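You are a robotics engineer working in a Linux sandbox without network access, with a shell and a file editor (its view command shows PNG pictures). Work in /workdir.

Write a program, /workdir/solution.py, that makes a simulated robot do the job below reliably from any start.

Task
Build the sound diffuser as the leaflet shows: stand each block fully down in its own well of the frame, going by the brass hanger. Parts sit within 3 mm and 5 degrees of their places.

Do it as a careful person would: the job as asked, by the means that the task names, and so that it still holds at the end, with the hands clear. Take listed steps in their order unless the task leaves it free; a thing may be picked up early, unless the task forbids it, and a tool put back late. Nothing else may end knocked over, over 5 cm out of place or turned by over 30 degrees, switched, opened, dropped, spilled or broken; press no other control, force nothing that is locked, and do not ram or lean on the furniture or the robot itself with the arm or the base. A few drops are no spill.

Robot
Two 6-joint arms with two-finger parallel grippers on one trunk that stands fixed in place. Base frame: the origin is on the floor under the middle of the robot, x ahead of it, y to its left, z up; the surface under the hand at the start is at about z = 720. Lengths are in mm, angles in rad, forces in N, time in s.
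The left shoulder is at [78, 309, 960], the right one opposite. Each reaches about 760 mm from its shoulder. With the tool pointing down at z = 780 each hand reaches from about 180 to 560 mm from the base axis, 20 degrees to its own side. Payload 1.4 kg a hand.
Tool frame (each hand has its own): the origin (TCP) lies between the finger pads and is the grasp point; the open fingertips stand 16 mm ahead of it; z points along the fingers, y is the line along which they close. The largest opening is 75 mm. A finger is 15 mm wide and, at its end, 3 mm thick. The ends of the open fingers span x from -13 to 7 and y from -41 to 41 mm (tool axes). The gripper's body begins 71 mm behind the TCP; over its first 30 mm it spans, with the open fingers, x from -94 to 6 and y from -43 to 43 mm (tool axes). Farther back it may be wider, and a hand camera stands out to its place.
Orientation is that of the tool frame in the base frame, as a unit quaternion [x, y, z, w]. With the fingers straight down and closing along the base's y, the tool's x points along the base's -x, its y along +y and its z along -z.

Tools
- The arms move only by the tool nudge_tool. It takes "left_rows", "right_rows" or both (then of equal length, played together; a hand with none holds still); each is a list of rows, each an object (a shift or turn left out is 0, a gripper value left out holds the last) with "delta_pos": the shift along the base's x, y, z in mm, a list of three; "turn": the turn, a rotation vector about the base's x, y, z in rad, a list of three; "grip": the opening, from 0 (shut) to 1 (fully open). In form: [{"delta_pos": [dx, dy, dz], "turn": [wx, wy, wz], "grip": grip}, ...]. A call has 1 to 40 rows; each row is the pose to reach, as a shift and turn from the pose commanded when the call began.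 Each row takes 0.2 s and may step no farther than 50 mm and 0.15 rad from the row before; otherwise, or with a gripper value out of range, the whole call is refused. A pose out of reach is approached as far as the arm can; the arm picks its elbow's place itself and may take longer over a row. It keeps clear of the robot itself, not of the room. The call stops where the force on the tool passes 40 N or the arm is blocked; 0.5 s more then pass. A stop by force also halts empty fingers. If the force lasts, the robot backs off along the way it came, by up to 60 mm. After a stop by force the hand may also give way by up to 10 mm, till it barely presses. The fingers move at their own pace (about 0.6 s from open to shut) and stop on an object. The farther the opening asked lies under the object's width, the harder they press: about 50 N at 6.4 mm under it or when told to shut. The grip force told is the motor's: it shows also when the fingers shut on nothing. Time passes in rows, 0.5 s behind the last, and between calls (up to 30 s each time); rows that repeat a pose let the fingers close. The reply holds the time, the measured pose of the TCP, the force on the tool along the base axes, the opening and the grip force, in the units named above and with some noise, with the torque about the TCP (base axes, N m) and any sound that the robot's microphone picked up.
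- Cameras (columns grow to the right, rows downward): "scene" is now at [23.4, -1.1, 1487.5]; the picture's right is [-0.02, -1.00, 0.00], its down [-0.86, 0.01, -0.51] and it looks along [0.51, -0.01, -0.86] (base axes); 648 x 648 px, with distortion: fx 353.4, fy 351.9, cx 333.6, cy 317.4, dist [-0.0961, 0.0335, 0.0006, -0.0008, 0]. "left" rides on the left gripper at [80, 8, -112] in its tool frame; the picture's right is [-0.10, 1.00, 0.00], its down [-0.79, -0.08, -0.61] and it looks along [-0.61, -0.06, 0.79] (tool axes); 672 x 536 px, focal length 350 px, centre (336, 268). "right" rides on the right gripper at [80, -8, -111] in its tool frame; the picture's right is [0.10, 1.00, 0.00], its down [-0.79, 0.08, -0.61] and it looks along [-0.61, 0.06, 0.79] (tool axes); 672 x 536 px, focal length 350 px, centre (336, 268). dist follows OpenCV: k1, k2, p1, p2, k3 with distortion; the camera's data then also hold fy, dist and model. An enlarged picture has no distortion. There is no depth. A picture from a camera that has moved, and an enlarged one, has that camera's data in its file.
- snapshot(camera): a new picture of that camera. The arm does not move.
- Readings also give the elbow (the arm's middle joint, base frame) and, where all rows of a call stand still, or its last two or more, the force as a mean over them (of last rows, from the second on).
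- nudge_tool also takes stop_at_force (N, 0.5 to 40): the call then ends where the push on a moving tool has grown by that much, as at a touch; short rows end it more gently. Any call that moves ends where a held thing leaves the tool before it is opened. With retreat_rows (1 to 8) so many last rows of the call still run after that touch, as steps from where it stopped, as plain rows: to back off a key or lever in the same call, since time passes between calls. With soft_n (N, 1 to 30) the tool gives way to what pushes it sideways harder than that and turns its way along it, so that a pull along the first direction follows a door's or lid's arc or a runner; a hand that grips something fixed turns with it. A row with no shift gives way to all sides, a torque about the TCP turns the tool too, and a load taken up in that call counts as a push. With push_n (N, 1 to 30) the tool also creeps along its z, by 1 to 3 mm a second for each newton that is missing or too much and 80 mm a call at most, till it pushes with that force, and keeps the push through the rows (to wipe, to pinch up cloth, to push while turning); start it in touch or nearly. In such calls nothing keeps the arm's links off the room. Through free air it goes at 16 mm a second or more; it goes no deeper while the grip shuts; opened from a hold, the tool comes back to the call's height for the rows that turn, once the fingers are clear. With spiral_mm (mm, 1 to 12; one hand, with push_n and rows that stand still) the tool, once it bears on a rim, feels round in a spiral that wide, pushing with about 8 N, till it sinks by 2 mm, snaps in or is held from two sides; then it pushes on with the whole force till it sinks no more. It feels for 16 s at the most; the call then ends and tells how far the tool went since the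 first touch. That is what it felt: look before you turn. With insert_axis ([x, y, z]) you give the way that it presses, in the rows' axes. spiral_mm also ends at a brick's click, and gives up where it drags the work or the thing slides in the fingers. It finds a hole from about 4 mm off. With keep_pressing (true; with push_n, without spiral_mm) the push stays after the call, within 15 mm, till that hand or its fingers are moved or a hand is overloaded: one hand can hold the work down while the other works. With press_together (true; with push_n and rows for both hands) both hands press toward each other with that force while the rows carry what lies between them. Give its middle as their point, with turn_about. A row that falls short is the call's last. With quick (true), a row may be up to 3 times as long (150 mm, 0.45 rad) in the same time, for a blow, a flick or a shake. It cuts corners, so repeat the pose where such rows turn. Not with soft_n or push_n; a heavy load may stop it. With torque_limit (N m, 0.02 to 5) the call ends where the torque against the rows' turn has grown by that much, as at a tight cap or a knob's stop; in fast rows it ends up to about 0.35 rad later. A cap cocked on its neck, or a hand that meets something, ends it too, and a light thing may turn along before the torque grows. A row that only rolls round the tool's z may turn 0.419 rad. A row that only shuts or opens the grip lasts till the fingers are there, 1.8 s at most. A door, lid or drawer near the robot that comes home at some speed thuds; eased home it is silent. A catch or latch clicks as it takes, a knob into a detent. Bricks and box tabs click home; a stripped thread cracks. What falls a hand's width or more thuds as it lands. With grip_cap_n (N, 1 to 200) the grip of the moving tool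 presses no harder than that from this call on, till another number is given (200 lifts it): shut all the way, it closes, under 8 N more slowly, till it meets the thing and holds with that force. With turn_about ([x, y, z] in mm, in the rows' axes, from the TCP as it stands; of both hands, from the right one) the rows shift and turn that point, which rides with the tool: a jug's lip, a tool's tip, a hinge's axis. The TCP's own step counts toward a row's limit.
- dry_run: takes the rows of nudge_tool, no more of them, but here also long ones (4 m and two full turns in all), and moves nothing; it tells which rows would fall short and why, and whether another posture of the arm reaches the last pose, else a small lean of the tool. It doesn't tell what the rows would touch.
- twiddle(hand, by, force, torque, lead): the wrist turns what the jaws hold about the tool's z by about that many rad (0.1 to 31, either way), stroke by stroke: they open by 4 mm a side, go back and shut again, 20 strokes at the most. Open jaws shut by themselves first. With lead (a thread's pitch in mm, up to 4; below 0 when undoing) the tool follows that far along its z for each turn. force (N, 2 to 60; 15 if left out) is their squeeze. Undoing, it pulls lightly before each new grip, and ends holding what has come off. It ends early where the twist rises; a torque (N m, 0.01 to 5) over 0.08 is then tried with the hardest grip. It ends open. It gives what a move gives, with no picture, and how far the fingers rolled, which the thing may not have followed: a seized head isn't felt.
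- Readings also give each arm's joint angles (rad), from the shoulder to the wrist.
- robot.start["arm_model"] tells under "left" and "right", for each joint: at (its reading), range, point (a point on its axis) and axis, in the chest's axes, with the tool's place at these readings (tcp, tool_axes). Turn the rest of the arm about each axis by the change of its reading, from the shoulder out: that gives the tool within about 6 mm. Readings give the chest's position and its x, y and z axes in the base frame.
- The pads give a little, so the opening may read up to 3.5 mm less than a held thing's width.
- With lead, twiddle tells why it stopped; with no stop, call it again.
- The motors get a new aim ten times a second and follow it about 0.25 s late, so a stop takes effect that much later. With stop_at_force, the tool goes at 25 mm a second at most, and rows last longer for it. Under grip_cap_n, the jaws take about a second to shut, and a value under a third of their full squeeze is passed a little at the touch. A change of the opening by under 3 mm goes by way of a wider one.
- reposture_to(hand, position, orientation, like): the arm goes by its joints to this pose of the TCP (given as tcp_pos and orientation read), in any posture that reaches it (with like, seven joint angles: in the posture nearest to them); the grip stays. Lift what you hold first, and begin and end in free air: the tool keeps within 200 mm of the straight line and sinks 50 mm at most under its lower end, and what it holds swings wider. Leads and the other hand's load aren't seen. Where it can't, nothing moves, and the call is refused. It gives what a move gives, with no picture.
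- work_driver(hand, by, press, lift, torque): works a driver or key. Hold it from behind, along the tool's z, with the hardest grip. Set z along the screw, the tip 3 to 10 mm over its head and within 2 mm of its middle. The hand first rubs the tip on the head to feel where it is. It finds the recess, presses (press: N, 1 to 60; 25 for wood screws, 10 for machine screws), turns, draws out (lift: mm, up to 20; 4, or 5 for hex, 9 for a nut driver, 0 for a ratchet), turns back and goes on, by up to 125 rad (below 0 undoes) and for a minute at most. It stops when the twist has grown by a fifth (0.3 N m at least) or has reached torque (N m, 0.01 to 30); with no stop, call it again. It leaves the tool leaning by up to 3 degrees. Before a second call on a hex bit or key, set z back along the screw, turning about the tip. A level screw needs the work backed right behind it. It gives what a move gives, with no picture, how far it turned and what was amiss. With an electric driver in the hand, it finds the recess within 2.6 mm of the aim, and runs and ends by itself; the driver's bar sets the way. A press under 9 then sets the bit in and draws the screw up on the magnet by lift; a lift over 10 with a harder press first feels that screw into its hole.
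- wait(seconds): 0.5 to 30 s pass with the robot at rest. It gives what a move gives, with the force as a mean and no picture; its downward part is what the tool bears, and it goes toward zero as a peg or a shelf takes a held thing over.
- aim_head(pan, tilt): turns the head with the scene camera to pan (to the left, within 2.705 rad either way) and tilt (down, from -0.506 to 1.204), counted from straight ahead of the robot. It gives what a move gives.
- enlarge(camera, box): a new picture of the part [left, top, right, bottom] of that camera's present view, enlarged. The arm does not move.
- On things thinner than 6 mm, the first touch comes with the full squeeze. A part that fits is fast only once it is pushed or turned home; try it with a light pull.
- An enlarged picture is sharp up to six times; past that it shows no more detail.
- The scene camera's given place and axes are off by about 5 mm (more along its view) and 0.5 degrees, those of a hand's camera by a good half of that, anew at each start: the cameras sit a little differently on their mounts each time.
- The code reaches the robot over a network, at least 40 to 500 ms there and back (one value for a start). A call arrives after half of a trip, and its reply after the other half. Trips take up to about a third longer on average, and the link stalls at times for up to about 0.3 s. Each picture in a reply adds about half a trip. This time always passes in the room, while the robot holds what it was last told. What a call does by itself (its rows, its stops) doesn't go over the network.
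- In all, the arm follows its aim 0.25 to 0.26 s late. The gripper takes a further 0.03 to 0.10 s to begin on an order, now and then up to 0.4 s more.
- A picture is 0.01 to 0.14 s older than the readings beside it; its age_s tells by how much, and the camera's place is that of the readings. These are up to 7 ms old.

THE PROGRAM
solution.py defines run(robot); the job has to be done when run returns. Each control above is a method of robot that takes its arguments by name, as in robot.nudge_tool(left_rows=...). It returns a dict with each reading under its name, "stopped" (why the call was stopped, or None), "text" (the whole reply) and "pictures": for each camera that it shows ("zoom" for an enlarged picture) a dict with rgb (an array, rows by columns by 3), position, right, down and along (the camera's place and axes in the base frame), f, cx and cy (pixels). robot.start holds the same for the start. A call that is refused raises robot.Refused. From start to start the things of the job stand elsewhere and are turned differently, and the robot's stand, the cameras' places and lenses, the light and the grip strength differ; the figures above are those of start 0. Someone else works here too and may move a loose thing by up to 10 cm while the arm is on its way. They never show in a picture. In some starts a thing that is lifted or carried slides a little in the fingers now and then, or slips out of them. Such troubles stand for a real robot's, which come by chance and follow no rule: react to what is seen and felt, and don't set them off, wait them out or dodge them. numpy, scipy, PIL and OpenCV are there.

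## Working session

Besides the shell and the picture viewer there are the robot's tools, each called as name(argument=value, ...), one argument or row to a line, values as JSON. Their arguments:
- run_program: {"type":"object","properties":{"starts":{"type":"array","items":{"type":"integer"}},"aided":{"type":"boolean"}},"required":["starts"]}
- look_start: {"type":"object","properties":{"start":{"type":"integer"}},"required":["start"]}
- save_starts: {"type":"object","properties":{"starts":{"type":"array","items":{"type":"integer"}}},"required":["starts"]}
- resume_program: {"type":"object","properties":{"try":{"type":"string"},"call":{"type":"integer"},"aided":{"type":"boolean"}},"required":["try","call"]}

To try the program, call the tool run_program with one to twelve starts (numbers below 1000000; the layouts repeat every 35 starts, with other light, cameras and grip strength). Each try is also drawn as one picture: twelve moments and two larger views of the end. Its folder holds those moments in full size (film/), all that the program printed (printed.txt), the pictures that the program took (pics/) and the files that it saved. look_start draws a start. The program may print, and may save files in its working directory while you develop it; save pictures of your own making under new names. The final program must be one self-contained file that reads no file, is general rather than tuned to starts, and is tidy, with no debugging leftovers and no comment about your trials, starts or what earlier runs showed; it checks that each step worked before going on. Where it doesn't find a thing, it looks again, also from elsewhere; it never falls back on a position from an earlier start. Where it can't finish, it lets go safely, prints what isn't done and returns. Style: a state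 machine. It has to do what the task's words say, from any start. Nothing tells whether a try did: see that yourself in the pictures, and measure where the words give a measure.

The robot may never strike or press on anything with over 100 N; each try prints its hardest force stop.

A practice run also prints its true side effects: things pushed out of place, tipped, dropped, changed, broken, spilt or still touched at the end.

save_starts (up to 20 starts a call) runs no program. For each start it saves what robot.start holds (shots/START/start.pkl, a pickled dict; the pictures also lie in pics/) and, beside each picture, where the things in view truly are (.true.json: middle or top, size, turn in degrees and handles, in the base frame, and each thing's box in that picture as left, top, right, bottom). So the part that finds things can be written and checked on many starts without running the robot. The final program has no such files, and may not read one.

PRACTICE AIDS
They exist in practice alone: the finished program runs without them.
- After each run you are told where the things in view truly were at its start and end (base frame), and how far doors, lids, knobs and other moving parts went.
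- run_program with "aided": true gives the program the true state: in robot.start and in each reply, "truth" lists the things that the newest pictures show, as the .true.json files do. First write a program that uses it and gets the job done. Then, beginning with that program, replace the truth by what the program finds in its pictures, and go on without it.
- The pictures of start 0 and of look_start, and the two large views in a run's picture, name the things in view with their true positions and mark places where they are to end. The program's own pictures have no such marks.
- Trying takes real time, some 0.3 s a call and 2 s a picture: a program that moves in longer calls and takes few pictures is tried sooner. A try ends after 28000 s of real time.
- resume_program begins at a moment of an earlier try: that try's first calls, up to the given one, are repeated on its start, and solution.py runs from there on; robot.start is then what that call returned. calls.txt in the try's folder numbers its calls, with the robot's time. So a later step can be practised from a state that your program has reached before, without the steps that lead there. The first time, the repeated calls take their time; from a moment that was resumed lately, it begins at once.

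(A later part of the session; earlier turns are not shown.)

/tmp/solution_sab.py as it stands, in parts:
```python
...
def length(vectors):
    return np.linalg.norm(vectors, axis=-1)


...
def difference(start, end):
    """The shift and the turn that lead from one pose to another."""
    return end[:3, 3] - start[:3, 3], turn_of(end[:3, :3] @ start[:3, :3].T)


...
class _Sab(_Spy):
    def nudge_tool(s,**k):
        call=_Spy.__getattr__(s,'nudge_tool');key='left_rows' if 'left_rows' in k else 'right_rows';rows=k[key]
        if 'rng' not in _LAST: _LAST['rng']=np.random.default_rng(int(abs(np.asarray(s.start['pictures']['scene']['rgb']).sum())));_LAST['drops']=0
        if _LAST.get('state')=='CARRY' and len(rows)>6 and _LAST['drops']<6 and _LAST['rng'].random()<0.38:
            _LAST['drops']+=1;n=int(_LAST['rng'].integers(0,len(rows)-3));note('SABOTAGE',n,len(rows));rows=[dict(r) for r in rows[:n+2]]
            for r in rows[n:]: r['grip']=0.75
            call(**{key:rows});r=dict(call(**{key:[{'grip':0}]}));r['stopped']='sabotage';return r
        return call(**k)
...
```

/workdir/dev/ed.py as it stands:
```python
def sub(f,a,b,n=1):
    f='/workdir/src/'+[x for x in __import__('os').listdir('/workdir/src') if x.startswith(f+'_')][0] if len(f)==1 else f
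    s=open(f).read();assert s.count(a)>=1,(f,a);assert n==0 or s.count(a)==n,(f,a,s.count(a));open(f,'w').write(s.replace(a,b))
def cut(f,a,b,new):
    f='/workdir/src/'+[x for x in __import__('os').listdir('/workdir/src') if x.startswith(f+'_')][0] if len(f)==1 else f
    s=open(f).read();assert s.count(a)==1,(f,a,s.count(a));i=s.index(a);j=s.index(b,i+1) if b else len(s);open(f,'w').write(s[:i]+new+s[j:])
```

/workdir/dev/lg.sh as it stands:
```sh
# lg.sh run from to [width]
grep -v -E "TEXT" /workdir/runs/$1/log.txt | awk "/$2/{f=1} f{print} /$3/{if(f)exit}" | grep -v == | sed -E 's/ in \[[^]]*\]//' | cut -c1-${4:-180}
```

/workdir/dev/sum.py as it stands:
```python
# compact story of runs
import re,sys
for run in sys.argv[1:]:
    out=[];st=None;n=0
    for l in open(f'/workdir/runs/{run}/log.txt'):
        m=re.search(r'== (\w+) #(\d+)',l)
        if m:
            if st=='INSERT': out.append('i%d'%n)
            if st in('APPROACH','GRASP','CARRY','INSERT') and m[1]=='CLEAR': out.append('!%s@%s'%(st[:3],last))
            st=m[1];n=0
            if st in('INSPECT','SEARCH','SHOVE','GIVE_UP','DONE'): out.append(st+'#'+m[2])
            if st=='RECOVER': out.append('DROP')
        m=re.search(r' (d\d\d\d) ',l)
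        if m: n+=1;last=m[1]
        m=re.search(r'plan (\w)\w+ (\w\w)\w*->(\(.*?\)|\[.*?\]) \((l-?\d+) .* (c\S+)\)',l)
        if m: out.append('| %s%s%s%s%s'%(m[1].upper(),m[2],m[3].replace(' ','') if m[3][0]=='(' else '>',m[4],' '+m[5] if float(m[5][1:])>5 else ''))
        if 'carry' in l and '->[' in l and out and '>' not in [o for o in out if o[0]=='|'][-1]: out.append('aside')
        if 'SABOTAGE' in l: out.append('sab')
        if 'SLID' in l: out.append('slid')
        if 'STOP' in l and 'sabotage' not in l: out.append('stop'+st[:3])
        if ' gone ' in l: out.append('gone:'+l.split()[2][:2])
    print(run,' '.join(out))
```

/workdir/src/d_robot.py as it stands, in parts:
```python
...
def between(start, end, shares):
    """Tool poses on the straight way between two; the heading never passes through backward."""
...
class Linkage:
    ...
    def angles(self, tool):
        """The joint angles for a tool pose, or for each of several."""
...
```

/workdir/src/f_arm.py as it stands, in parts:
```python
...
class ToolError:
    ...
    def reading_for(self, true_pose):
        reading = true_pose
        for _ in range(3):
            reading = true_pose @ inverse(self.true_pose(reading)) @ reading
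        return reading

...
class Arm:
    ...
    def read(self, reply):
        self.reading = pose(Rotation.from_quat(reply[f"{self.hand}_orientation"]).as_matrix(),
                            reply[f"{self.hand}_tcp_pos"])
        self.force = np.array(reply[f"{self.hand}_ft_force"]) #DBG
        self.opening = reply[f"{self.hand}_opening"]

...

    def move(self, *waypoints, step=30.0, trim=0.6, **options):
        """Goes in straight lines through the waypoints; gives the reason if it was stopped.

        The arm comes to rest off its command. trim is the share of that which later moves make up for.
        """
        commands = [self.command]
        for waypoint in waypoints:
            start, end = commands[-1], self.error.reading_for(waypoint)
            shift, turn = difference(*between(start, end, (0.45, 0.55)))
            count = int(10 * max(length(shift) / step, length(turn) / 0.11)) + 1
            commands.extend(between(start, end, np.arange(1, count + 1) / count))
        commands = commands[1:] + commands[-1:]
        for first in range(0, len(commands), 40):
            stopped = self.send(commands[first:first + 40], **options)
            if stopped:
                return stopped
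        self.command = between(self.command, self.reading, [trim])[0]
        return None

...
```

```bash
cd /workdir && python3 dev/sum.py $(ls runs | grep ^023); cat runs/023*/printed.txt | head; cp -r src /tmp/src_023
```

```text
023_start109 | Lbr(0,1)l40 | Lbr(0,1)l40 i5 | Rbr(-1,-1)l20 | Rbr(-1,-1)l20 i3 | Rye(1,0)l45 i4 | Rye(0,-1)l45 i4 | Lye(-1,1)l35 i6 | Rbl(1,-1)l45 i4 | Lbl>l20 c5.1 stopSET | Rbl(0,0)l40 i6 | Lre(1,1)l55 i4 | Rre(-1,0)l30 i7
023_start114 | Lbr(0,1)l35 | Lbr(0,1)l35 i4 i4 i3 | Rbr(-1,-1)l35 | Rbr(-1,-1)l35 i5 | Rye(1,0)l40 !CAR@d041 i7 | Rye(0,-1)l45 i4 | Lye(-1,1)l35 slid i7 | Rbl(1,-1)l35 i6 | Lbl(0,0)l45 i3 i5 | Rre(1,1)l45 i1 !INS@d108 stopINS slid i3 i5 | Lre(-1,0)l40 i6
023_start116 | Lbr(0,1)l30 | Lbr(0,1)l30 i5 | Rbr(-1,-1)l5 | Rbr(-1,-1)l5 slid i4 | Rye(1,0)l30 i4 | Rye(0,-1)l30 slid i1 i3 | Lye(-1,1)l20 i4 | Rbl(1,-1)l25 aside stopSET | Rbl(1,-1)l25 slid i5 | Lbl(0,0)l40 slid i7 | Rre(1,1)l40 slid i4 | Lre(-1,0)l30 i4
023_start147 | Rbr(0,1)l25 | Rbr(0,1)l25 !APP@d006 gone:br | Rbr(0,1)l25 i5 | Rbr(-1,-1)l35 i4 | Rye(1,0)l35 i4 | Rye(0,-1)l40 i4 | Lye(-1,1)l35 | Lye(-1,1)l35 i4 | Rbl(1,-1)l30 i3 | Lbl>l20 | Rbl(0,0)l25 i3 | Rre(1,1)l40 i9 | Lre(-1,0)l50 i3
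023_start191 | Rbr(0,1)l35 | Rbr(0,1)l35 !APP@d005 INSPECT#25 | Rbr(0,1)l35 i5 | Rbr(-1,-1)l15 !APP@d021 INSPECT#69 | Rbr(-1,-1)l15 slid i4 | Rye(1,0)l40 i4 | Rye(0,-1)l35 i4 | Lye(-1,1)l35 | Lye(-1,1)l35 i6 | Rbl(1,-1)l40 stopCAR DROP | Rbl(1,-1)l40 i6 | Lbl>l25 stopSET | Rbl(0,0)l30 i3 | Rre(1,1)l50 i7 | Lre(-1,0)l50 slid i1 !INS@d119 i7
023_start253 | Rbr(0,1)l30 | Rbr(0,1)l30 i3 | Rbr(-1,-1)l15 i5 | Rye(-1,1)l40 i3 | Rye(1,0)l45 slid i4 | Rye(0,-1)l40 i3 | Rbl(0,0)l25 i3 | Lbl>l20 | Lbl>l15 | Rbl(1,-1)l10 slid i4 | Rre(1,1)l30 slid aside stopSET | Rre(1,1)l30 i6 | Lre(-1,0)l50 slid slid i2 i4 slid i2 i1 !INS@d115 aside | Rre(-1,0)l30 i3
023_start262 SEARCH#7 | Rbr(-1,-1)l45 i5 | Rbr(0,1)l30 i3 | Rye(-1,1)l40 i4 | Rye(0,-1)l35 i4 | Rye(1,0)l40 i4 | Rbl(0,0)l35 i3 | Lbl(1,-1)l45 | Lbl(1,-1)l45 i3 | Rre(-1,0)l45 i4 | Rre(1,1)l55 i4
023_start263 | Lbr(0,1)l45 | Lbr(0,1)l45 i4 | Rbr(-1,-1)l30 | Rbr(-1,-1)l30 slid i4 | Rye(1,0)l50 i5 | Rye(0,-1)l35 i4 | Lye(-1,1)l35 i4 | Rre>l10 c6.4 stopSET | Rbl(1,-1)l45 i3 | Lbl(0,0)l50 c5.2 !APP@d074 gone:bl | Lbl(0,0)l50 c5.2 slid i3 | Lre(1,1)l55 c5.1 i4 | Rre(-1,0)l35 i4
```

```bash
cd /workdir && bash dev/lg.sh 023_start114 d040 d044 200; cat > solution.py <<'EOF'
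def run(robot):
    def show(tag,r):
        s=robot.snapshot(camera='right')
        print(tag,r['right_tcp_pos'],r['right_ft_force'],r['right_joint angles'],[(t['centre'],t['tilt']) for t in s['truth'] if t['name'].startswith('yellow') and t['centre'][2]>790],[(t['name'],t['centre'],t['size']) for t in s['truth'] if 'leaf' in t['name']][:tag=='start'])
    show('start',robot.start);print(robot.start['text'][-500:])
    for i in range(4): show('wait',robot.wait(seconds=0.5))
    robot.enlarge(camera='scene',box=[220,140,520,440])
    show('up',robot.nudge_tool(right_rows=[{'delta_pos':[0,0,5]}]*2))
    show('down',robot.nudge_tool(right_rows=[{'delta_pos':[0,0,-10]}]*2))
EOF
```

```text
 168 d040 s0.3 *wo90 br98 re100 bl100 *ye100 G [0.2 -0.2 9.8 40.1] ERR [0.5 0.5 -0.3] t1
 168 carry right yellow->(1, 0) (l40 d20.2 x0.2 dr0 c0.6)
 173 d041 s0.0 *wo0 br4 re1 *ye96 G [0.5 -0.1 10.0 40.1] foot [2.7 0.9 52.6] rot [-0.9 1.0 0.5] Fz-2 ERR [-13.4 -4.7 -29.4] t3
 178 d042 [] [545.6 -60.2 738.0] 975 wo98 ye54 br83w ye99 ye100 br97w re100 bl98 re98 bl99
 178 carry right yellow->(1, 0) (l40 d20.0 x0.5 dr0 c2.1)
 186 d043 s2.8 *wo100 re100 *ye95 G [1.1 0.2 10.2 40.0] foot [9.6 9.0 91.6] rot [1.5 -2.3 1.1] Fz1 ERR [5.8 3.0 -0.5] t2
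 189 slid? 51.01 6.03 (50, 5)
 189 d044 s5.2 *wo60 br25 *ye92 G [0.8 0.1 9.8 40.0] foot [-4.5 -9.9 23.3] rot [-0.1 1.3 0.5] Fz0 ERR [14.6 -1.3 2.3] t4
```

resume_program(
  try="017_start44",
  call=102,
  aided=true,
)

```text
start 44: the program ran to its end; ended at 173 s after 14 calls; force stops 0; side effects: block yellow is still touched; picture: runs/024_start44/film.png
truly, at the start (base frame, mm): diffuser frame middle [537.0, -53.0, 738.0], turned -90.0 degrees; red diffuser block middle [579.0, 109.0, 775.0], turned 81.0 degrees; yellow diffuser block middle [385.0, 266.0, 750.0], turned 155.0 degrees; blue diffuser block middle [542.0, 299.0, 760.0], turned 154.0 degrees; brown diffuser block middle [435.0, 146.0, 745.0], turned 175.0 degrees; blue diffuser block middle [518.0, -292.0, 765.0], turned -90.0 degrees; yellow diffuser block middle [327.0, -207.0, 750.0], turned -20.0 degrees; yellow diffuser block middle [516.0, 108.0, 755.0], turned -90.0 degrees; red diffuser block middle [487.0, -220.0, 775.0], turned -178.0 degrees; brown diffuser block middle [448.0, -286.0, 745.0], turned -105.0 degrees; square block tray middle [480.0, -254.0, 726.0], turned -90.0 degrees; long block tray middle [516.0, 146.0, 726.0], turned -90.0 degrees
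truly, at the end (base frame, mm): diffuser frame middle [537.0, -53.0, 738.0], turned -90.0 degrees; red diffuser block middle [579.0, 109.0, 775.0], turned 81.0 degrees; yellow diffuser block middle [385.0, 266.0, 750.0], turned 155.0 degrees; blue diffuser block middle [542.0, 299.0, 760.0], turned 154.0 degrees; brown diffuser block middle [550.0, -3.0, 758.0], turned 180.0 degrees; blue diffuser block middle [518.0, -292.0, 765.0], turned -90.0 degrees; yellow diffuser block middle [594.0, -58.0, 837.0], turned -89.0 degrees; yellow diffuser block middle [516.0, 108.0, 755.0], turned -90.0 degrees; red diffuser block middle [487.0, -220.0, 775.0], turned -178.0 degrees; brown diffuser block middle [501.0, -103.0, 758.0], turned 180.0 degrees; diffuser leaflet middle [808.0, -61.0, 853.0], turned -87.0 degrees; long block tray middle [516.0, 146.0, 726.0], turned -90.0 degrees; square block tray middle [480.0, -254.0, 726.0], turned -90.0 degrees; white patch plug middle [716.0, -334.0, 732.0], turned -90.0 degrees; white patch plug middle [716.0, -372.0, 732.0], turned -90.0 degrees; orange t-shirt middle [648.0, 422.0, 755.0], its own corners (two of the hem, then the upper outer ends) [[653.0, 502.0, 722.0], [671.0, 427.0, 721.0], [550.0, 405.0, 721.0], [721.0, 482.0, 723.0]], the middle of its top edge [596.0, 330.0, 722.0], 17% lying open
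start [608.0, -61.4, 835.7] [8.5, 3.3, -0.7] [0.464, 1.152, 0.0, 0.677, 0.784, 1.843, 0.307] [([613.0, -48.0, 865.0], 3)] [('diffuser leaflet', [808.0, -61.0, 853.0], [420.0, 193.0, 265.0])]
p_pos: [608.0, -61.4, 835.7]
right_orientation: [-0.04, 0.956, -0.025, 0.288]
right_ft_force: [8.5, 3.3, -0.7]
right_wrist_torque: [0.04, 0.0, 0.09]
right_opening: 44.3
right_grasp_force: 58.1
right_joint angles: [0.464, 1.152, 0.0, 0.677, 0.784, 1.843, 0.307]
right_elbow: [293.9, -183.0, 1067.1]
right joints allow a turn about the tool's z of: [1.745, -2.443]
chest position: [-0.0, 0.1, 959.9]
chest axes: [[1.0, 0.0, -0.0001], [0.0, 1.0, 0.0], [0.0001, 0.0, 1.0]]
head pan, tilt: [-0.101, 0.979]
wait [604.9, -63.3, 835.1] [8.4, 3.7, -0.9] [0.464, 1.141, 0.0, 0.698, 0.785, 1.845, 0.312] [([592.0, -59.0, 834.0], 2)] []
wait [604.9, -63.2, 835.1] [7.7, 2.7, -1.3] [0.464, 1.141, 0.0, 0.698, 0.785, 1.845, 0.312] [([592.0, -59.0, 834.0], 2)] []
wait [604.9, -63.2, 835.2] [6.2, 3.9, -0.7] [0.464, 1.141, 0.0, 0.698, 0.785, 1.845, 0.312] [([592.0, -59.0, 834.0], 2)] []
wait [604.9, -63.2, 835.3] [5.9, 3.2, -1.2] [0.464, 1.141, 0.0, 0.698, 0.785, 1.845, 0.312] [([592.0, -59.0, 834.0], 2)] []
up [606.1, -62.5, 839.4] [1.3, 0.0, -3.0] [0.464, 1.138, 0.0, 0.689, 0.791, 1.845, 0.314] [([593.0, -58.0, 838.0], 2)] []
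down [605.6, -62.9, 836.4] [2.4, 1.4, 1.0] [0.464, 1.131, 0.0, 0.717, 0.768, 1.845, 0.314] [([594.0, -58.0, 837.0], 2)] []
```

```bash
cd /workdir && python3 - <<'EOF'
exec(open('dev/ed.py').read())
sub('f','''            start, end = commands[-1], self.error.reading_for(waypoint)
            shift, turn = difference(*between(start, end, (0.45, 0.55)))
            count = int(10 * max(length(shift) / step, length(turn) / 0.11)) + 1
            commands.extend(between(start, end, np.arange(1, count + 1) / count))
''','''            commands.extend(self.paced(commands[-1], self.error.reading_for(waypoint), step))
''')
sub('f','''    def move(self, *waypoints,''','''    def paced(self, start, end, step):
        """The poses of the rows from start to end. No joint turns fast in them, as that would set the arm swinging."""
        shares = np.linspace(0, 1, 41)
        way = between(start, end, shares)
        shift, turn = difference(way[20], way[21])
        joint_turns = np.abs(np.diff(self.linkage.angles(way), axis=0)).max(axis=1)
        rows = np.r_[0, np.maximum(joint_turns / 0.12, max(length(shift) / step, length(turn) / 0.11, 1e-6)).cumsum()]
        return between(start, end, np.interp(np.linspace(0, rows[-1], int(rows[-1]) + 2)[1:], rows, shares))

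    def move(self, *waypoints,''')
EOF
bash dev/lg.sh 023_start114 d106 d113 230; bash dev/lg.sh 023_start191 d117 d120 230;  bash dev/lg.sh 023_start253 d102 d116 230 | cut -c1-200; bash dev/lg.sh 023_start116 d058 d064 200
```

```text
 409 d106 s0.9 *wo98 ye95 br100 bl98 bl95 *re98 G [-7.5 -0.1 30.4 45.3] ERR [1.7 0.5 -0.1] t1
 409 carry right red->(1, 1) (l45 d19.6 x-7.5 dr0 c1.0)
 414 d107 s0.7 bl100 re100 *re98 G [-7.5 -0.1 30.4 45.3] foot [-20.8 -8.3 103.1] rot [0.4 -0.6 1.1] Fz0 ERR [4.1 2.8 2.1] t1
 417 d108 s0.0 *wo1 ye4 bl0 re6 *re99 G [-7.4 -0.1 30.4 45.3] foot [-8.0 -5.1 61.3] rot [-1.2 2.1 0.3] Fz-1 ERR [-6.8 -6.7 -35.7] t3
 423 d109 [] [545.6 -60.2 738.0] 1154 wo91 ye87w br100w ye97w ye96w br96w re58 bl100w re99 bl84w
 423 carry right red->(1, 1) (l45 d19.6 x-7.4 dr0 c2.5)
 431 d110 s3.9 re100 *re98 G [-7.2 0.0 30.6 45.3] foot [-5.9 1.2 107.1] rot [1.4 -1.9 1.2] Fz1 ERR [5.4 1.8 2.1] t3
 434 d111 s2.8 *wo87 ye82 bl100 re93 *re99 G [-7.3 -0.1 30.5 45.1] foot [-6.3 -5.5 67.8] rot [-0.7 1.0 0.3] Fz1 ERR [6.3 1.3 -1.2] t1
 436 d112 s3.1 ye100 bl100 re100 *re97 G [-7.2 -0.0 30.5 45.1] foot [-0.0 0.2 65.9] rot [-0.6 1.2 0.1] Fz-3 ERR [4.0 0.6 -4.1] t1
 438 STOP right 10 stopped in row 4 (right hand): the force on the tool changed by as much as was asked; the  [-7.7 -2.9 5.6] 44.40
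 438 slid? 53.85 12.02 (61, 4)
 438 SLID [-1.6 -0.2 0.4 -0.2 0.8 -0.3]
 438 d113 s0.0 *re97 G [-6.0 0.0 29.8 45.9] foot [23.0 15.1 94.4] rot [3.4 -6.5 -1.1] Fz5 ERR [35.3 21.0 52.0] t2
 604 d117 s1.8 re100 bl100 *re95 G [2.2 0.0 35.2 46.7] foot [-9.5 7.2 102.1] rot [0.4 -2.8 -1.6] Fz0 ERR [0.7 1.1 1.0] t3
 604 carry left red->(-1, 0) (l47 d14.8 x2.2 dr0 c1.9)
 608 slid? 48.27 5.08 (49, 3)
 608 d118 s1.6 ye100 re100 bl100 *re95 G [2.0 0.0 35.1 47.1] foot [-15.0 16.3 91.6] rot [0.2 -0.1 0.1] Fz0 ERR [-0.5 0.5 0.6] t0
 611 d119 s0.0 ye0 re4 bl24 *re99 G [1.9 -0.0 35.1 47.1] foot [-3.9 3.5 66.6] rot [1.1 1.0 0.1] Fz-1 ERR [-8.5 8.9 -30.4] t3
 619 d120 [] [573.1 -85.3 738.0] 1508 wo85 br100w ye94w ye100w br95w ye95w bl90w re98w re0 bl100w
 444 d102 s1.2 re100 *re99 G [-0.1 0.4 43.9 49.7] foot [-5.9 2.2 85.3] rot [0.4 -0.9 -2.2] Fz-2 ERR [-0.6 0.2 1.3] t2
 444 carry left red->(-1, 0) (l50 d6.1 x-0.1 dr0 c2.0)
 448 d103 s0.9 re98 *re100 G [-0.2 0.3 43.9 49.7] foot [-10.8 6.3 89.6] rot [0.1 0.2 -0.7] Fz-2 ERR [-0.7 0.5 1.6] t1
 450 d104 s0.7 re100 bl100 *re100 G [-0.1 0.3 43.9 49.8] foot [-5.6 4.3 72.1] rot [0.5 0.9 0.1] Fz-1 ERR [-0.7 0.1 1.1] t0
 454 slid? 22.15 20.01 (51, 4)
 454 SLID [0.3 0.0 -2.8 0.1 -1.9 0.1]
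 454 d105 s0.8 ye100 bl76 re87 bl100 *re96 G [1.2 0.3 46.7 47.8] foot [4.3 -2.1 2.8] rot [-0.4 -2.3 0.3] Fz1 ERR [-0.7 0.6 -0.2] t2
 457 carry left red->(-1, 0) (l48 d3.3 x1.2 dr0 c3.3)
 459 d106 s0.7 re100 bl100 *re100 G [0.5 0.3 46.6 48.6] foot [-14.8 14.7 89.0] rot [0.5 -0.0 0.4] Fz-2 ERR [-0.9 0.6 1.0] t1
 461 d107 s0.8 re100 bl100 *re100 G [0.5 0.2 46.6 48.6] foot [-2.8 4.7 76.8] rot [0.1 0.1 0.6] Fz0 ERR [0.5 -0.0 1.8] t1
 465 d108 s0.7 ye100 bl86 re98 bl100 *re97 G [0.6 0.2 46.6 48.6] foot [1.8 -0.6 3.8] rot [-0.2 -0.0 0.4] Fz1 ERR [-1.1 0.9 0.8] t1
 467 d109 s1.2 ye100 bl74 re87 bl100 *re99 G [0.6 0.2 46.6 48.7] foot [-0.2 0.7 -1.5] rot [-0.1 0.1 0.3] Fz1 ERR [-1.0 0.1 0.5] t1
 469 d110 s2.3 ye100 bl76 re100 bl100 *re98 G [0.7 0.2 46.6 48.8] foot [0.1 0.3 -2.1] rot [0.4 -0.0 -0.4] Fz4 ERR [-0.8 0.4 -0.1] t1
 471 carry left red->(-1, 0) (l49 d3.4 x0.7 dr0 c4.8)
 473 d111 s1.1 re100 *re100 G [0.5 0.3 46.6 48.7] foot [-11.7 9.1 89.2] rot [0.1 -0.1 -0.5] Fz0 ERR [-1.4 0.4 1.2] t1
 475 d112 s1.1 re100 *re100 G [0.5 0.2 46.6 48.6] foot [-1.8 1.2 79.7] rot [0.1 -0.3 -0.7] Fz0 ERR [1.0 -0.5 2.7] t1
 480 slid? 39.43 8.02 (57, 2)
 480 SLID [1.0 -0.1 -5.6 0.0 -2.1 -0.1]
 480 d113 s0.3 ye100 bl86 re100 bl100 *re98 G [1.4 0.3 52.2 46.4] foot [0.0 0.0 -2.0] rot [0.4 -1.6 -0.4] Fz5 ERR [-1.3 0.0 -0.0] t3
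 482 carry left red->(-1, 0) (l46 d-2.2 x1.4 dr0 c6.7)
 484 d114 s0.6 re97 bl100 *re100 G [1.1 0.3 52.3 46.4] foot [-18.5 15.6 86.6] rot [-0.0 -0.8 0.1] Fz-1 ERR [-1.2 -0.0 1.6] t2
 486 d115 s0.0 re1 bl2 *re100 G [1.1 0.3 52.4 46.2] foot [-3.6 4.3 73.4] rot [0.2 -0.2 0.1] Fz-1 ERR [-17.7 16.5 -41.6] t7
 493 d116 [] [542.7 -106.7 738.0] 1186 wo96 br100w ye88w ye86w ye97w br92w bl100w re98w re7 bl90w
 258 d058 s0.4 *wo98 br88 ye100 *ye93 G [-0.5 -0.1 8.9 19.6] foot [0.3 0.3 -16.3] rot [0.1 0.2 0.3] Fz1 ERR [-0.7 0.0 0.7] t0
 258 release 1.71 [-0.6 0.7 1.7]
 262 d059 s1.7 wo99 ye100 br93 br100 ye100 *ye94 bl100 re99 re100 ERR [-0.7 0.1 0.0] t0
 267 d060 [] [512.5 -64.5 738.0] 1170 wo97 ye90w br94w br90w ye97w ye95w bl98 re99 re99 bl100
 267 plan right blue->(1, -1) (l25 d8.0 x0.0 dr0 c1.8)
 276 d061 s1.1 ye96 re100 *bl98 ERR [0.9 -0.7 0.2] t0
 278 d062 s0.6 wo100 re100 *bl100 ERR [1.3 -0.2 0.3] t0
 282 at grasp [0.2 0.5 -3.2 0.3 0.4 0.1]
 285 d063 s0.0 *bl97 G [0.9 0.0 27.5 25.0] ERR [1.9 -2.3 2.6] t0
 285 carry right blue->[ 310. -170.  760.] (l25 d12.5 x0.9 dr0 c0.1)
 290 d064 s0.5 *wo100 br77 ye100 re100 re98 *bl97 G [0.9 0.0 27.5 25.0] ERR [0.5 0.9 0.9] t1
```

```bash
cd /workdir && ls -la src dev | head -80 && wc -l src/* && cat src/f_arm.py
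```

```text
dev:
total 388
drwxr-xr-x 2 agent agent   4096 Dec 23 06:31 .
drwxr-xr-x 8 agent agent   4096 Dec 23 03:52 ..
-rw-r--r-- 1 agent agent 122761 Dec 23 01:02 armfit.pkl
-rw-r--r-- 1 agent agent    246 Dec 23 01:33 both.sh
-rw-r--r-- 1 agent agent    447 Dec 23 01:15 build.py
-rw-r--r-- 1 agent agent    897 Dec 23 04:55 c1.py
-rw-r--r-- 1 agent agent    482 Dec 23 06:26 c2.py
-rw-r--r-- 1 agent agent    481 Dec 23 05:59 c3.py
-rw-r--r-- 1 agent agent   1201 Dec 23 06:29 c4.py
-rw-r--r-- 1 agent agent    916 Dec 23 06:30 c5.py
-rw-r--r-- 1 agent agent    875 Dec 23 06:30 c6.py
-rw-r--r-- 1 agent agent   1368 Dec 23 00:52 col0.py
-rw-r--r-- 1 agent agent   5282 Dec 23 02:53 debug.py
-rw-r--r-- 1 agent agent    553 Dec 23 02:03 ed.py
-rw-r--r-- 1 agent agent    806 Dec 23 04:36 ft.py
-rw-r--r-- 1 agent agent   1429 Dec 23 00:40 grip.py
-rw-r--r-- 1 agent agent    711 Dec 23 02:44 ins.py
-rw-r--r-- 1 agent agent    672 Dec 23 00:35 kin0.py
-rw-r--r-- 1 agent agent    176 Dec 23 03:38 lg.sh
-rw-r--r-- 1 agent agent   2354 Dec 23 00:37 lib0.py
-rw-r--r-- 1 agent agent   1073 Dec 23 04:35 mem.py
-rw-r--r-- 1 agent agent   4117 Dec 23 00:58 mounts.pkl
-rw-r--r-- 1 agent agent    437 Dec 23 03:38 mv.py
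-rw-r--r-- 1 agent agent    108 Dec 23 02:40 par.sh
-rw-r--r-- 1 agent agent   1369 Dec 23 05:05 r1.py
-rw-r--r-- 1 agent agent    304 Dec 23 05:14 r1.sh
-rw-r--r-- 1 agent agent   1659 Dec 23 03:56 r2.py
-rw-r--r-- 1 agent agent    662 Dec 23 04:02 r3.py
-rw-r--r-- 1 agent agent    698 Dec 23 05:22 r4.py
-rw-r--r-- 1 agent agent    426 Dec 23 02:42 raw.py
-rw-r--r-- 1 agent agent   1159 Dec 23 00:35 reach.py
-rw-r--r-- 1 agent agent   1262 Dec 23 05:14 rep.py
-rw-r--r-- 1 agent agent    760 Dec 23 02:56 sab.py
-rw-r--r-- 1 agent agent    549 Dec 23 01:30 sh.py
-rw-r--r-- 1 agent agent  36187 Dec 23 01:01 steps.pkl
-rw-r--r-- 1 agent agent   1198 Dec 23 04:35 sum.py
-rw-r--r-- 1 agent agent   2420 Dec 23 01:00 t1.py
-rw-r--r-- 1 agent agent    709 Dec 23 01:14 t10.py
-rw-r--r-- 1 agent agent   1933 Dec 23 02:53 t11.py
-rw-r--r-- 1 agent agent    883 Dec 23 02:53 t12.py
-rw-r--r-- 1 agent agent    549 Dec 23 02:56 t13.py
-rw-r--r-- 1 agent agent   1121 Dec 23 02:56 t14.py
-rw-r--r-- 1 agent agent    571 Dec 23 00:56 t2.py
-rw-r--r-- 1 agent agent    827 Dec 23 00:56 t3.py
-rw-r--r-- 1 agent agent    615 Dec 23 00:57 t4.py
-rw-r--r-- 1 agent agent    595 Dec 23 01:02 t5.py
-rw-r--r-- 1 agent agent   2248 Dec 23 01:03 t6.py
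-rw-r--r-- 1 agent agent   1048 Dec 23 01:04 t7.py
-rw-r--r-- 1 agent agent    858 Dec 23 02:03 t8.py
-rw-r--r-- 1 agent agent    372 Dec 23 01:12 t9.py
-rw-r--r-- 1 agent agent    899 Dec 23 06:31 unused.py
-rw-r--r-- 1 agent agent   1569 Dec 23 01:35 util.py
-rw-r--r-- 1 agent agent    391 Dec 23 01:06 v1.py
-rw-r--r-- 1 agent agent    904 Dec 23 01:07 v2.py
-rw-r--r-- 1 agent agent    921 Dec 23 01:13 v3.py
-rw-r--r-- 1 agent agent    962 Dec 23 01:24 x0.py
-rw-r--r-- 1 agent agent   1986 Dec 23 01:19 x1.py
-rw-r--r-- 1 agent agent   2442 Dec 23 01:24 x2.py

src:
total 124
drwxr-xr-x 2 agent agent  4096 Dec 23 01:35 .
drwxr-xr-x 8 agent agent  4096 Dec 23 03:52 ..
-rw-r--r-- 1 agent agent  3188 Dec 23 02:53 a_base.py
-rw-r--r-- 1 agent agent  8489 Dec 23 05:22 b_things.py
-rw-r--r-- 1 agent agent 15715 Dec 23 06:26 c_vision.py
-rw-r--r-- 1 agent agent  7692 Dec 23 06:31 d_robot.py
-rw-r--r-- 1 agent agent 15522 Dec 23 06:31 e_scene.py
-rw-r--r-- 1 agent agent 14890 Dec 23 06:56 f_arm.py
-rw-r--r-- 1 agent agent 18636 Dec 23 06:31 g_plan.py
-rw-r--r-- 1 agent agent 21132 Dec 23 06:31 z_job.py
   106 src/a_base.py
   181 src/b_things.py
   312 src/c_vision.py
   157 src/d_robot.py
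   289 src/e_scene.py
   291 src/f_arm.py
   355 src/g_plan.py
   435 src/z_job.py
  2126 total


# ---------------------------------------------------------------- moving and looking

class ToolError:
    """What the hand camera has taught about how far the tool truly lies from its reading (a Kalman filter)."""

    PASSING = 9  # so many of the first parts stand for play, and last only while the arm keeps its place

    def __init__(self, linkage, reading):
        self.linkage = linkage
        count = self.basis(reading).shape[1]
        self.mean, self.covariance = np.zeros(count), np.eye(count)

    def basis(self, reading):
        """The twist of the tool for one standard deviation of each source of error."""
        angles, points, axes = self.linkage.solve(reading)
        joints, tcp = self.linkage.jacobian(reading) * DEG, reading[:3, 3]
        return np.hstack([
            joints * (0.16, 0.13, 0.13, 0.13, 0.1, 0.1), twists(tcp, 0.7 * np.eye(3)),
            joints * (0.5, 0.5, 0.5, 2.6, 1.6, 2.8),
            joints * 0.25 * (angles - (0, 0.6, 1.3, 1.0, 1.57, 0)),
            joints[:, 1:4] * 0.3 * length((points[4] - points[1:4])[:, :2]) / 400,
            twists(points[0], 6 * np.eye(3), (0.5 * DEG * X, 0.5 * DEG * Y)),
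            twists(tcp, (*unit(np.diff(points[1:5], axis=0)), 1.6 * axes[1])),
            twists(tcp, 0.7 * reading[:3, :3].T, 0.25 * DEG * reading[:3, :3].T)])

    def true_pose(self, reading):
        return motions((self.basis(reading) @ self.mean)[None], reading[:3, 3])[0] @ reading

    def reading_for(self, true_pose):
        reading = true_pose
        for _ in range(3):
            reading = true_pose @ inverse(self.true_pose(reading)) @ reading
        return reading

    def freedom(self, reading):
        basis = self.basis(reading)
        return np.linalg.cholesky(basis @ self.covariance @ basis.T)

    def learn(self, reading, state, covariance):
        """Takes over the outcome of a fit that was made with this freedom."""
        gain = np.linalg.solve(self.freedom(reading), self.basis(reading) @ self.covariance).T
        self.mean = self.mean + gain @ state
        self.covariance = self.covariance - gain @ (np.eye(6) - covariance) @ gain.T

    def doubt(self, share):
        self.covariance += share * (np.eye(len(self.mean)) - self.covariance)

    def loosen(self, distance):
        keep = np.where(np.arange(len(self.mean)) < self.PASSING, 0.97 * np.exp(-distance / 150), 1)
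        self.mean = keep * self.mean
        self.covariance = np.outer(keep, keep) * self.covariance + np.diag(1 - keep ** 2)


class Arm:
    """One arm with its gripper and camera. Poses given to it and taken from it are true ones, not readings."""

    def __init__(self, robot, hand):
        self.robot, self.hand = robot, hand
        self.linkage, self.gripper = Linkage(hand, robot.start), Gripper(SIDE[hand])
        self.front = self.linkage.base + (255, -130 * SIDE[hand], 0)  # where this arm works most easily
        self.read(robot.start)
        self.command = self.reading
        self.error = ToolError(self.linkage, self.reading)
        self.mount = inverse(self.reading) @ camera_pose(robot.start["pictures"][hand])
        self.mounts, self.table = [], None
        self.load, self.grasp = None, None  # the held block, and the tool's pose in that block's axes
        self.grasp_known = False
        self.setbacks = []  # tool poses at which a step came to nothing

    def read(self, reply):
        self.reading = pose(Rotation.from_quat(reply[f"{self.hand}_orientation"]).as_matrix(),
                            reply[f"{self.hand}_tcp_pos"])
        self.force = np.array(reply[f"{self.hand}_ft_force"]) #DBG
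        self.opening = reply[f"{self.hand}_opening"]

    @property
    def pose(self):
        return self.error.true_pose(self.reading)

    def reaches(self, tool):
        return self.linkage.room(self.error.reading_for(tool)) > 0.04

    def setbacks_at(self, tools):
        """How many steps came to nothing at about a tool pose, or at each of several."""
        return sum((np.abs(tools - setback) < (0.3, 0.3, 0.3, 20)).all(axis=(-2, -1)) for setback in self.setbacks)

    def drawn_in(self, tool):
        """A pose brought clear of the trunk, or nearer to the shoulder, if it needs that to be in reach."""
        tool = shifted(tool, max(0, TRUNK_FRONT + 12 - to_world(tool, self.gripper.body)[:, 0].min()) * X)
        inward = unit((self.linkage.base - tool[:3, 3]) * (1, 1, 0))
        nearer = (shifted(tool, inward * distance) for distance in range(0, 160, 6))
        return next(filter(self.reaches, nearer), tool)

    def send(self, commands, opening=None, **options):
        """Plays commanded poses as rows; gives the reason if that was stopped."""
        rows = []
        for command in commands:
            shift, turn = difference(self.command, command)
            rows.append({"delta_pos": shift.tolist(), "turn": turn.tolist()})
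            if opening is not None:
                rows[-1]["grip"] = float(np.clip(opening / FULL_OPENING, 0, 1))
        before = self.reading
        reply = self.robot.nudge_tool(**{f"{self.hand}_rows": rows}, **options)
        self.read(reply)
        note_move(self, reply, commands) #DBG
        self.error.loosen(length(difference(before, self.reading)[0]))
        if self.load:
            self.load.pose = self.pose @ inverse(self.grasp)
        shift, turn = difference(commands[-1], self.reading)
        stopped = reply["stopped"] or ("fell short" if length(shift) > 30 or length(turn) > 10 * DEG else None)
        if stopped == "fell short": note("SHORT", d6(commands[-1], self.reading), reply["text"][-300:]) #DBG
        if stopped:
            way = np.concatenate([between(start, end, np.linspace(0, 1, 30))
                                  for start, end in zip([self.command, *commands], commands)])
            self.command = way[length((way - self.reading)[:, :3] * (30, 30, 30, 1)).sum(axis=1).argmin()]
        else:
            self.command = commands[-1]
        return stopped

    def paced(self, start, end, step):
        """The poses of the rows from start to end. No joint turns fast in them, as that would set the arm swinging."""
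        shares = np.linspace(0, 1, 41)
        way = between(start, end, shares)
        shift, turn = difference(way[20], way[21])
        joint_turns = np.abs(np.diff(self.linkage.angles(way), axis=0)).max(axis=1)
        rows = np.r_[0, np.maximum(joint_turns / 0.12, max(length(shift) / step, length(turn) / 0.11, 1e-6)).cumsum()]
        return between(start, end, np.interp(np.linspace(0, rows[-1], int(rows[-1]) + 2)[1:], rows, shares))

    def move(self, *waypoints, step=30.0, trim=0.6, **options):
        """Goes in straight lines through the waypoints; gives the reason if it was stopped.

        The arm comes to rest off its command. trim is the share of that which later moves make up for.
        """
        commands = [self.command]
        for waypoint in waypoints:
            commands.extend(self.paced(commands[-1], self.error.reading_for(waypoint), step))
        commands = commands[1:] + commands[-1:]
        for first in range(0, len(commands), 40):
            stopped = self.send(commands[first:first + 40], **options)
            if stopped:
                return stopped
        self.command = between(self.command, self.reading, [trim])[0]
        return None

    def grip(self, opening):
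        self.send([self.command], opening)

    def feels_block(self):
        return abs(self.opening - BLOCK_WIDTH) < 4.5

    def take(self, block):
        self.load, self.grasp = block, inverse(block.pose) @ self.pose
        block.held, block.well = True, None

    def let_go(self, opening):
        if self.load:
            self.load.held = False
        self.load, self.grasp_known = None, False
        self.grip(opening)

    def picture(self, points=None):
        """A picture from the hand camera, enlarged around the points if any are given."""
        if points is None:
            data = self.robot.snapshot(camera=self.hand)["pictures"][self.hand]
        else:
            lens = self.robot.start["pictures"][self.hand]
            data = enlarged(self.robot, self.hand, lens, to_local(self.pose @ self.mount, points))
        picture = Picture(data, self.table)
        picture.pose = self.pose @ self.mount
        hulls = [to_world(self.pose, hull) for hull in self.gripper.hulls(self.opening, camera=False)]
        picture.block_out(hulls, picture.focal / 100)
        return picture

    def look(self, scene, subject, points=None):
        """Corrects the tool's pose, its load's and the things' by a new picture, above all the subject's.

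        Gives the picture and, for each thing in it, how well it is borne out.
        """
        picture, things = self.picture(points), scene.things
        note_before(self, scene, subject, picture) #DBG
        standing = scene.besides(self.load)
        tool = [picture] + [self.load] * bool(self.load), self.error.freedom(self.reading)
        rough = Fit([picture], things, [tool, scene.freedom_of(subject)])
        rough.search(standing, 1.6)
        found = rough.state
        rough.reset()
        others = [scene.freedom_of(thing) for thing in standing if thing is not subject]
        fit = Fit([picture], things, [tool, scene.freedom_of(subject), *others])
        fit.set(np.r_[found, fit.state[len(found):]])
        fit.refine((9, 6, 4, 3, 2), standing)
        seen = {thing: Evidence(picture, thing, things) for thing in standing}
        count = sum(view.count for view in seen.values())
        if sum(view.hits for view in seen.values() if view.share > 0.55) >= max(20, 0.25 * count):
            self.error.learn(self.reading, fit.state[:6], fit.covariance[:6, :6])
        else:
            fit.reset()
            self.error.doubt(0.1 * (points is None and count > 60))
        if self.load:
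            self.find_load(picture, things)
            seen[self.load] = Evidence(picture, self.load, things)
        note_look(self, scene, subject, picture, fit, seen) #DBG
        return picture, {thing: seen[thing].share for thing in things if seen[thing].count >= 15}

    def find_load(self, picture, things):
        """Finds how the held block sits between the fingers. It is taken to have slid only on clear signs."""
        load, before, tcp, axes = self.load, self.load.pose, self.pose[:3, 3], self.pose[:3, :3].T
        slide = twists(tcp, axes * [[2], [0.7], [2]], axes * [[0.7], [2.5], [0.7]] * DEG)
        pads = to_world(self.pose, grid((-3, 5), [0], (-20, -2, 16)))
        # The fingers cannot hide what is between them. A sheen may make yellow as pale as wood there.
        picture.clear[:], picture.smoothed = 1, {}
        jaws = picture.cover([to_world(self.pose, self.gripper.fingers(self.opening))])
        picture.shares["yellow"] += picture.shares["wood"] * (1 - picture.dim) * jaws

        def settle(place, freedom, reaches):
            load.pose = place
            Fit([picture], things, [([load], freedom)]).refine(reaches, [load])
            seen, move = Evidence(picture, load, things), load.pose @ inverse(before)
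            far = length(to_world(move, tcp) - tcp) / 10 + length(turn_of(move[:3, :3])) / (3 * DEG)
            far += 100 * (load.distance(pads).min() > 2)
            return seen.merit - far, seen.count - seen.hits + far / 2, load.pose

        wide = (14, 9, 6, 4, 3)
        merit, lacking, place = settle(before, *((0.2 * slide, wide[2:]) if self.grasp_known else (slide, wide)))
        self.grasp_known = True
        if lacking > 5:
            swung = motions(np.outer(range(-40, 41, 5), twists(tcp, turns=[DEG * axes[1]])), tcp) @ place
            starts = sweep(picture, load, things, swung, 50, 2, axes[::2])
            found = [settle(start, 1.5 * slide, wide) for start in [place, *starts]]
            better = [entry for entry in found if entry[0] > merit + 6 and entry[1] < lacking - 4]
            note("slid?", merit, lacking, max(better or found, key=lambda entry: entry[0])[:2]) #DBG
            if better:
                place, self.grasp_known = max(better, key=lambda entry: entry[0])[2], False
                note("SLID", d6(before, place)) #DBG
        load.pose = place
        self.take(load)

    def calibrate_camera(self):
        """Learns how the camera shows the table, and its place from where it sees the open fingers."""
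        picture = Picture(self.robot.snapshot(camera=self.hand)["pictures"][self.hand])
        self.table = picture.table
        mount = find_mount(picture, self.mount, self.opening)
        if mount is not None:
            self.mounts.append(mount[:3, 3])
            self.mount = pose(mount[:3, :3], np.median(self.mounts, axis=0))


def enlarged(robot, camera, lens, points):
    """The data of an enlarged picture that holds some points, given in the camera's axes."""
    matrix = np.array([[lens["f"], 0, lens["cx"]], [0, lens.get("fy", lens["f"]), lens["cy"]], [0, 0, 1]])
    rays = np.clip(points / np.maximum(points[:, 2:], 1e-3), -1.5, 1.5)
    pixels = cv2.projectPoints(np.c_[rays[:, :2], np.ones(len(rays))], np.zeros(3), np.zeros(3), matrix,
                               np.array(lens.get("dist", np.zeros(5))))[0][:, 0]
    size = np.array(lens["rgb"].shape[1::-1])
    low, high = np.clip([pixels.min(axis=0), pixels.max(axis=0)], 0, size)
    half = size / 2 * np.clip(((high - low) / size).max(), 1 / 6, 1)
    middle = np.clip((low + high) / 2, half, size - half)
    return robot.enlarge(camera=camera, box=np.r_[middle - half, middle + half].tolist())["pictures"]["zoom"]


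class Head:
    """The head camera."""

    FOCAL = 1000.0

    def __init__(self, robot):
        self.robot = robot
        self.correction = np.eye(4)
        self.aim()

    def aim(self, pan=-0.1, tilt=0.98):
        self.robot.aim_head(pan=pan, tilt=tilt)
        self.lens = self.robot.snapshot(camera="scene")["pictures"]["scene"]

    def overview(self):
        """A sharp picture of the table, joined from three enlarged parts."""
        corners = grid((-0.31, 0.31), (-0.31, 0.31), [1])
        tiles = [enlarged(self.robot, "scene", self.lens, corners + across * X) for across in (-0.5, 0, 0.5)]
        picture = Picture(joined(tiles, self.FOCAL))
        picture.pose = picture.pose @ self.correction
        return picture

    def calibrate(self, picture, scene):
        """Corrects the camera's height and tilt by the known sizes of the things."""
        camera = twists(picture.centre, [10 * Z], (0.5 * DEG * X, 0.5 * DEG * Y))
        things = [([thing], thing.freedom(15, 2 * DEG, 3 * (thing is not scene.frame))) for thing in scene.things]
        given = picture.pose
        Fit([picture], scene.things, [([picture], camera), *things]).refine((3, 2, 2))
        self.correction = self.correction @ inverse(given) @ picture.pose
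        note("head", d6(given, picture.pose)) #DBG
```

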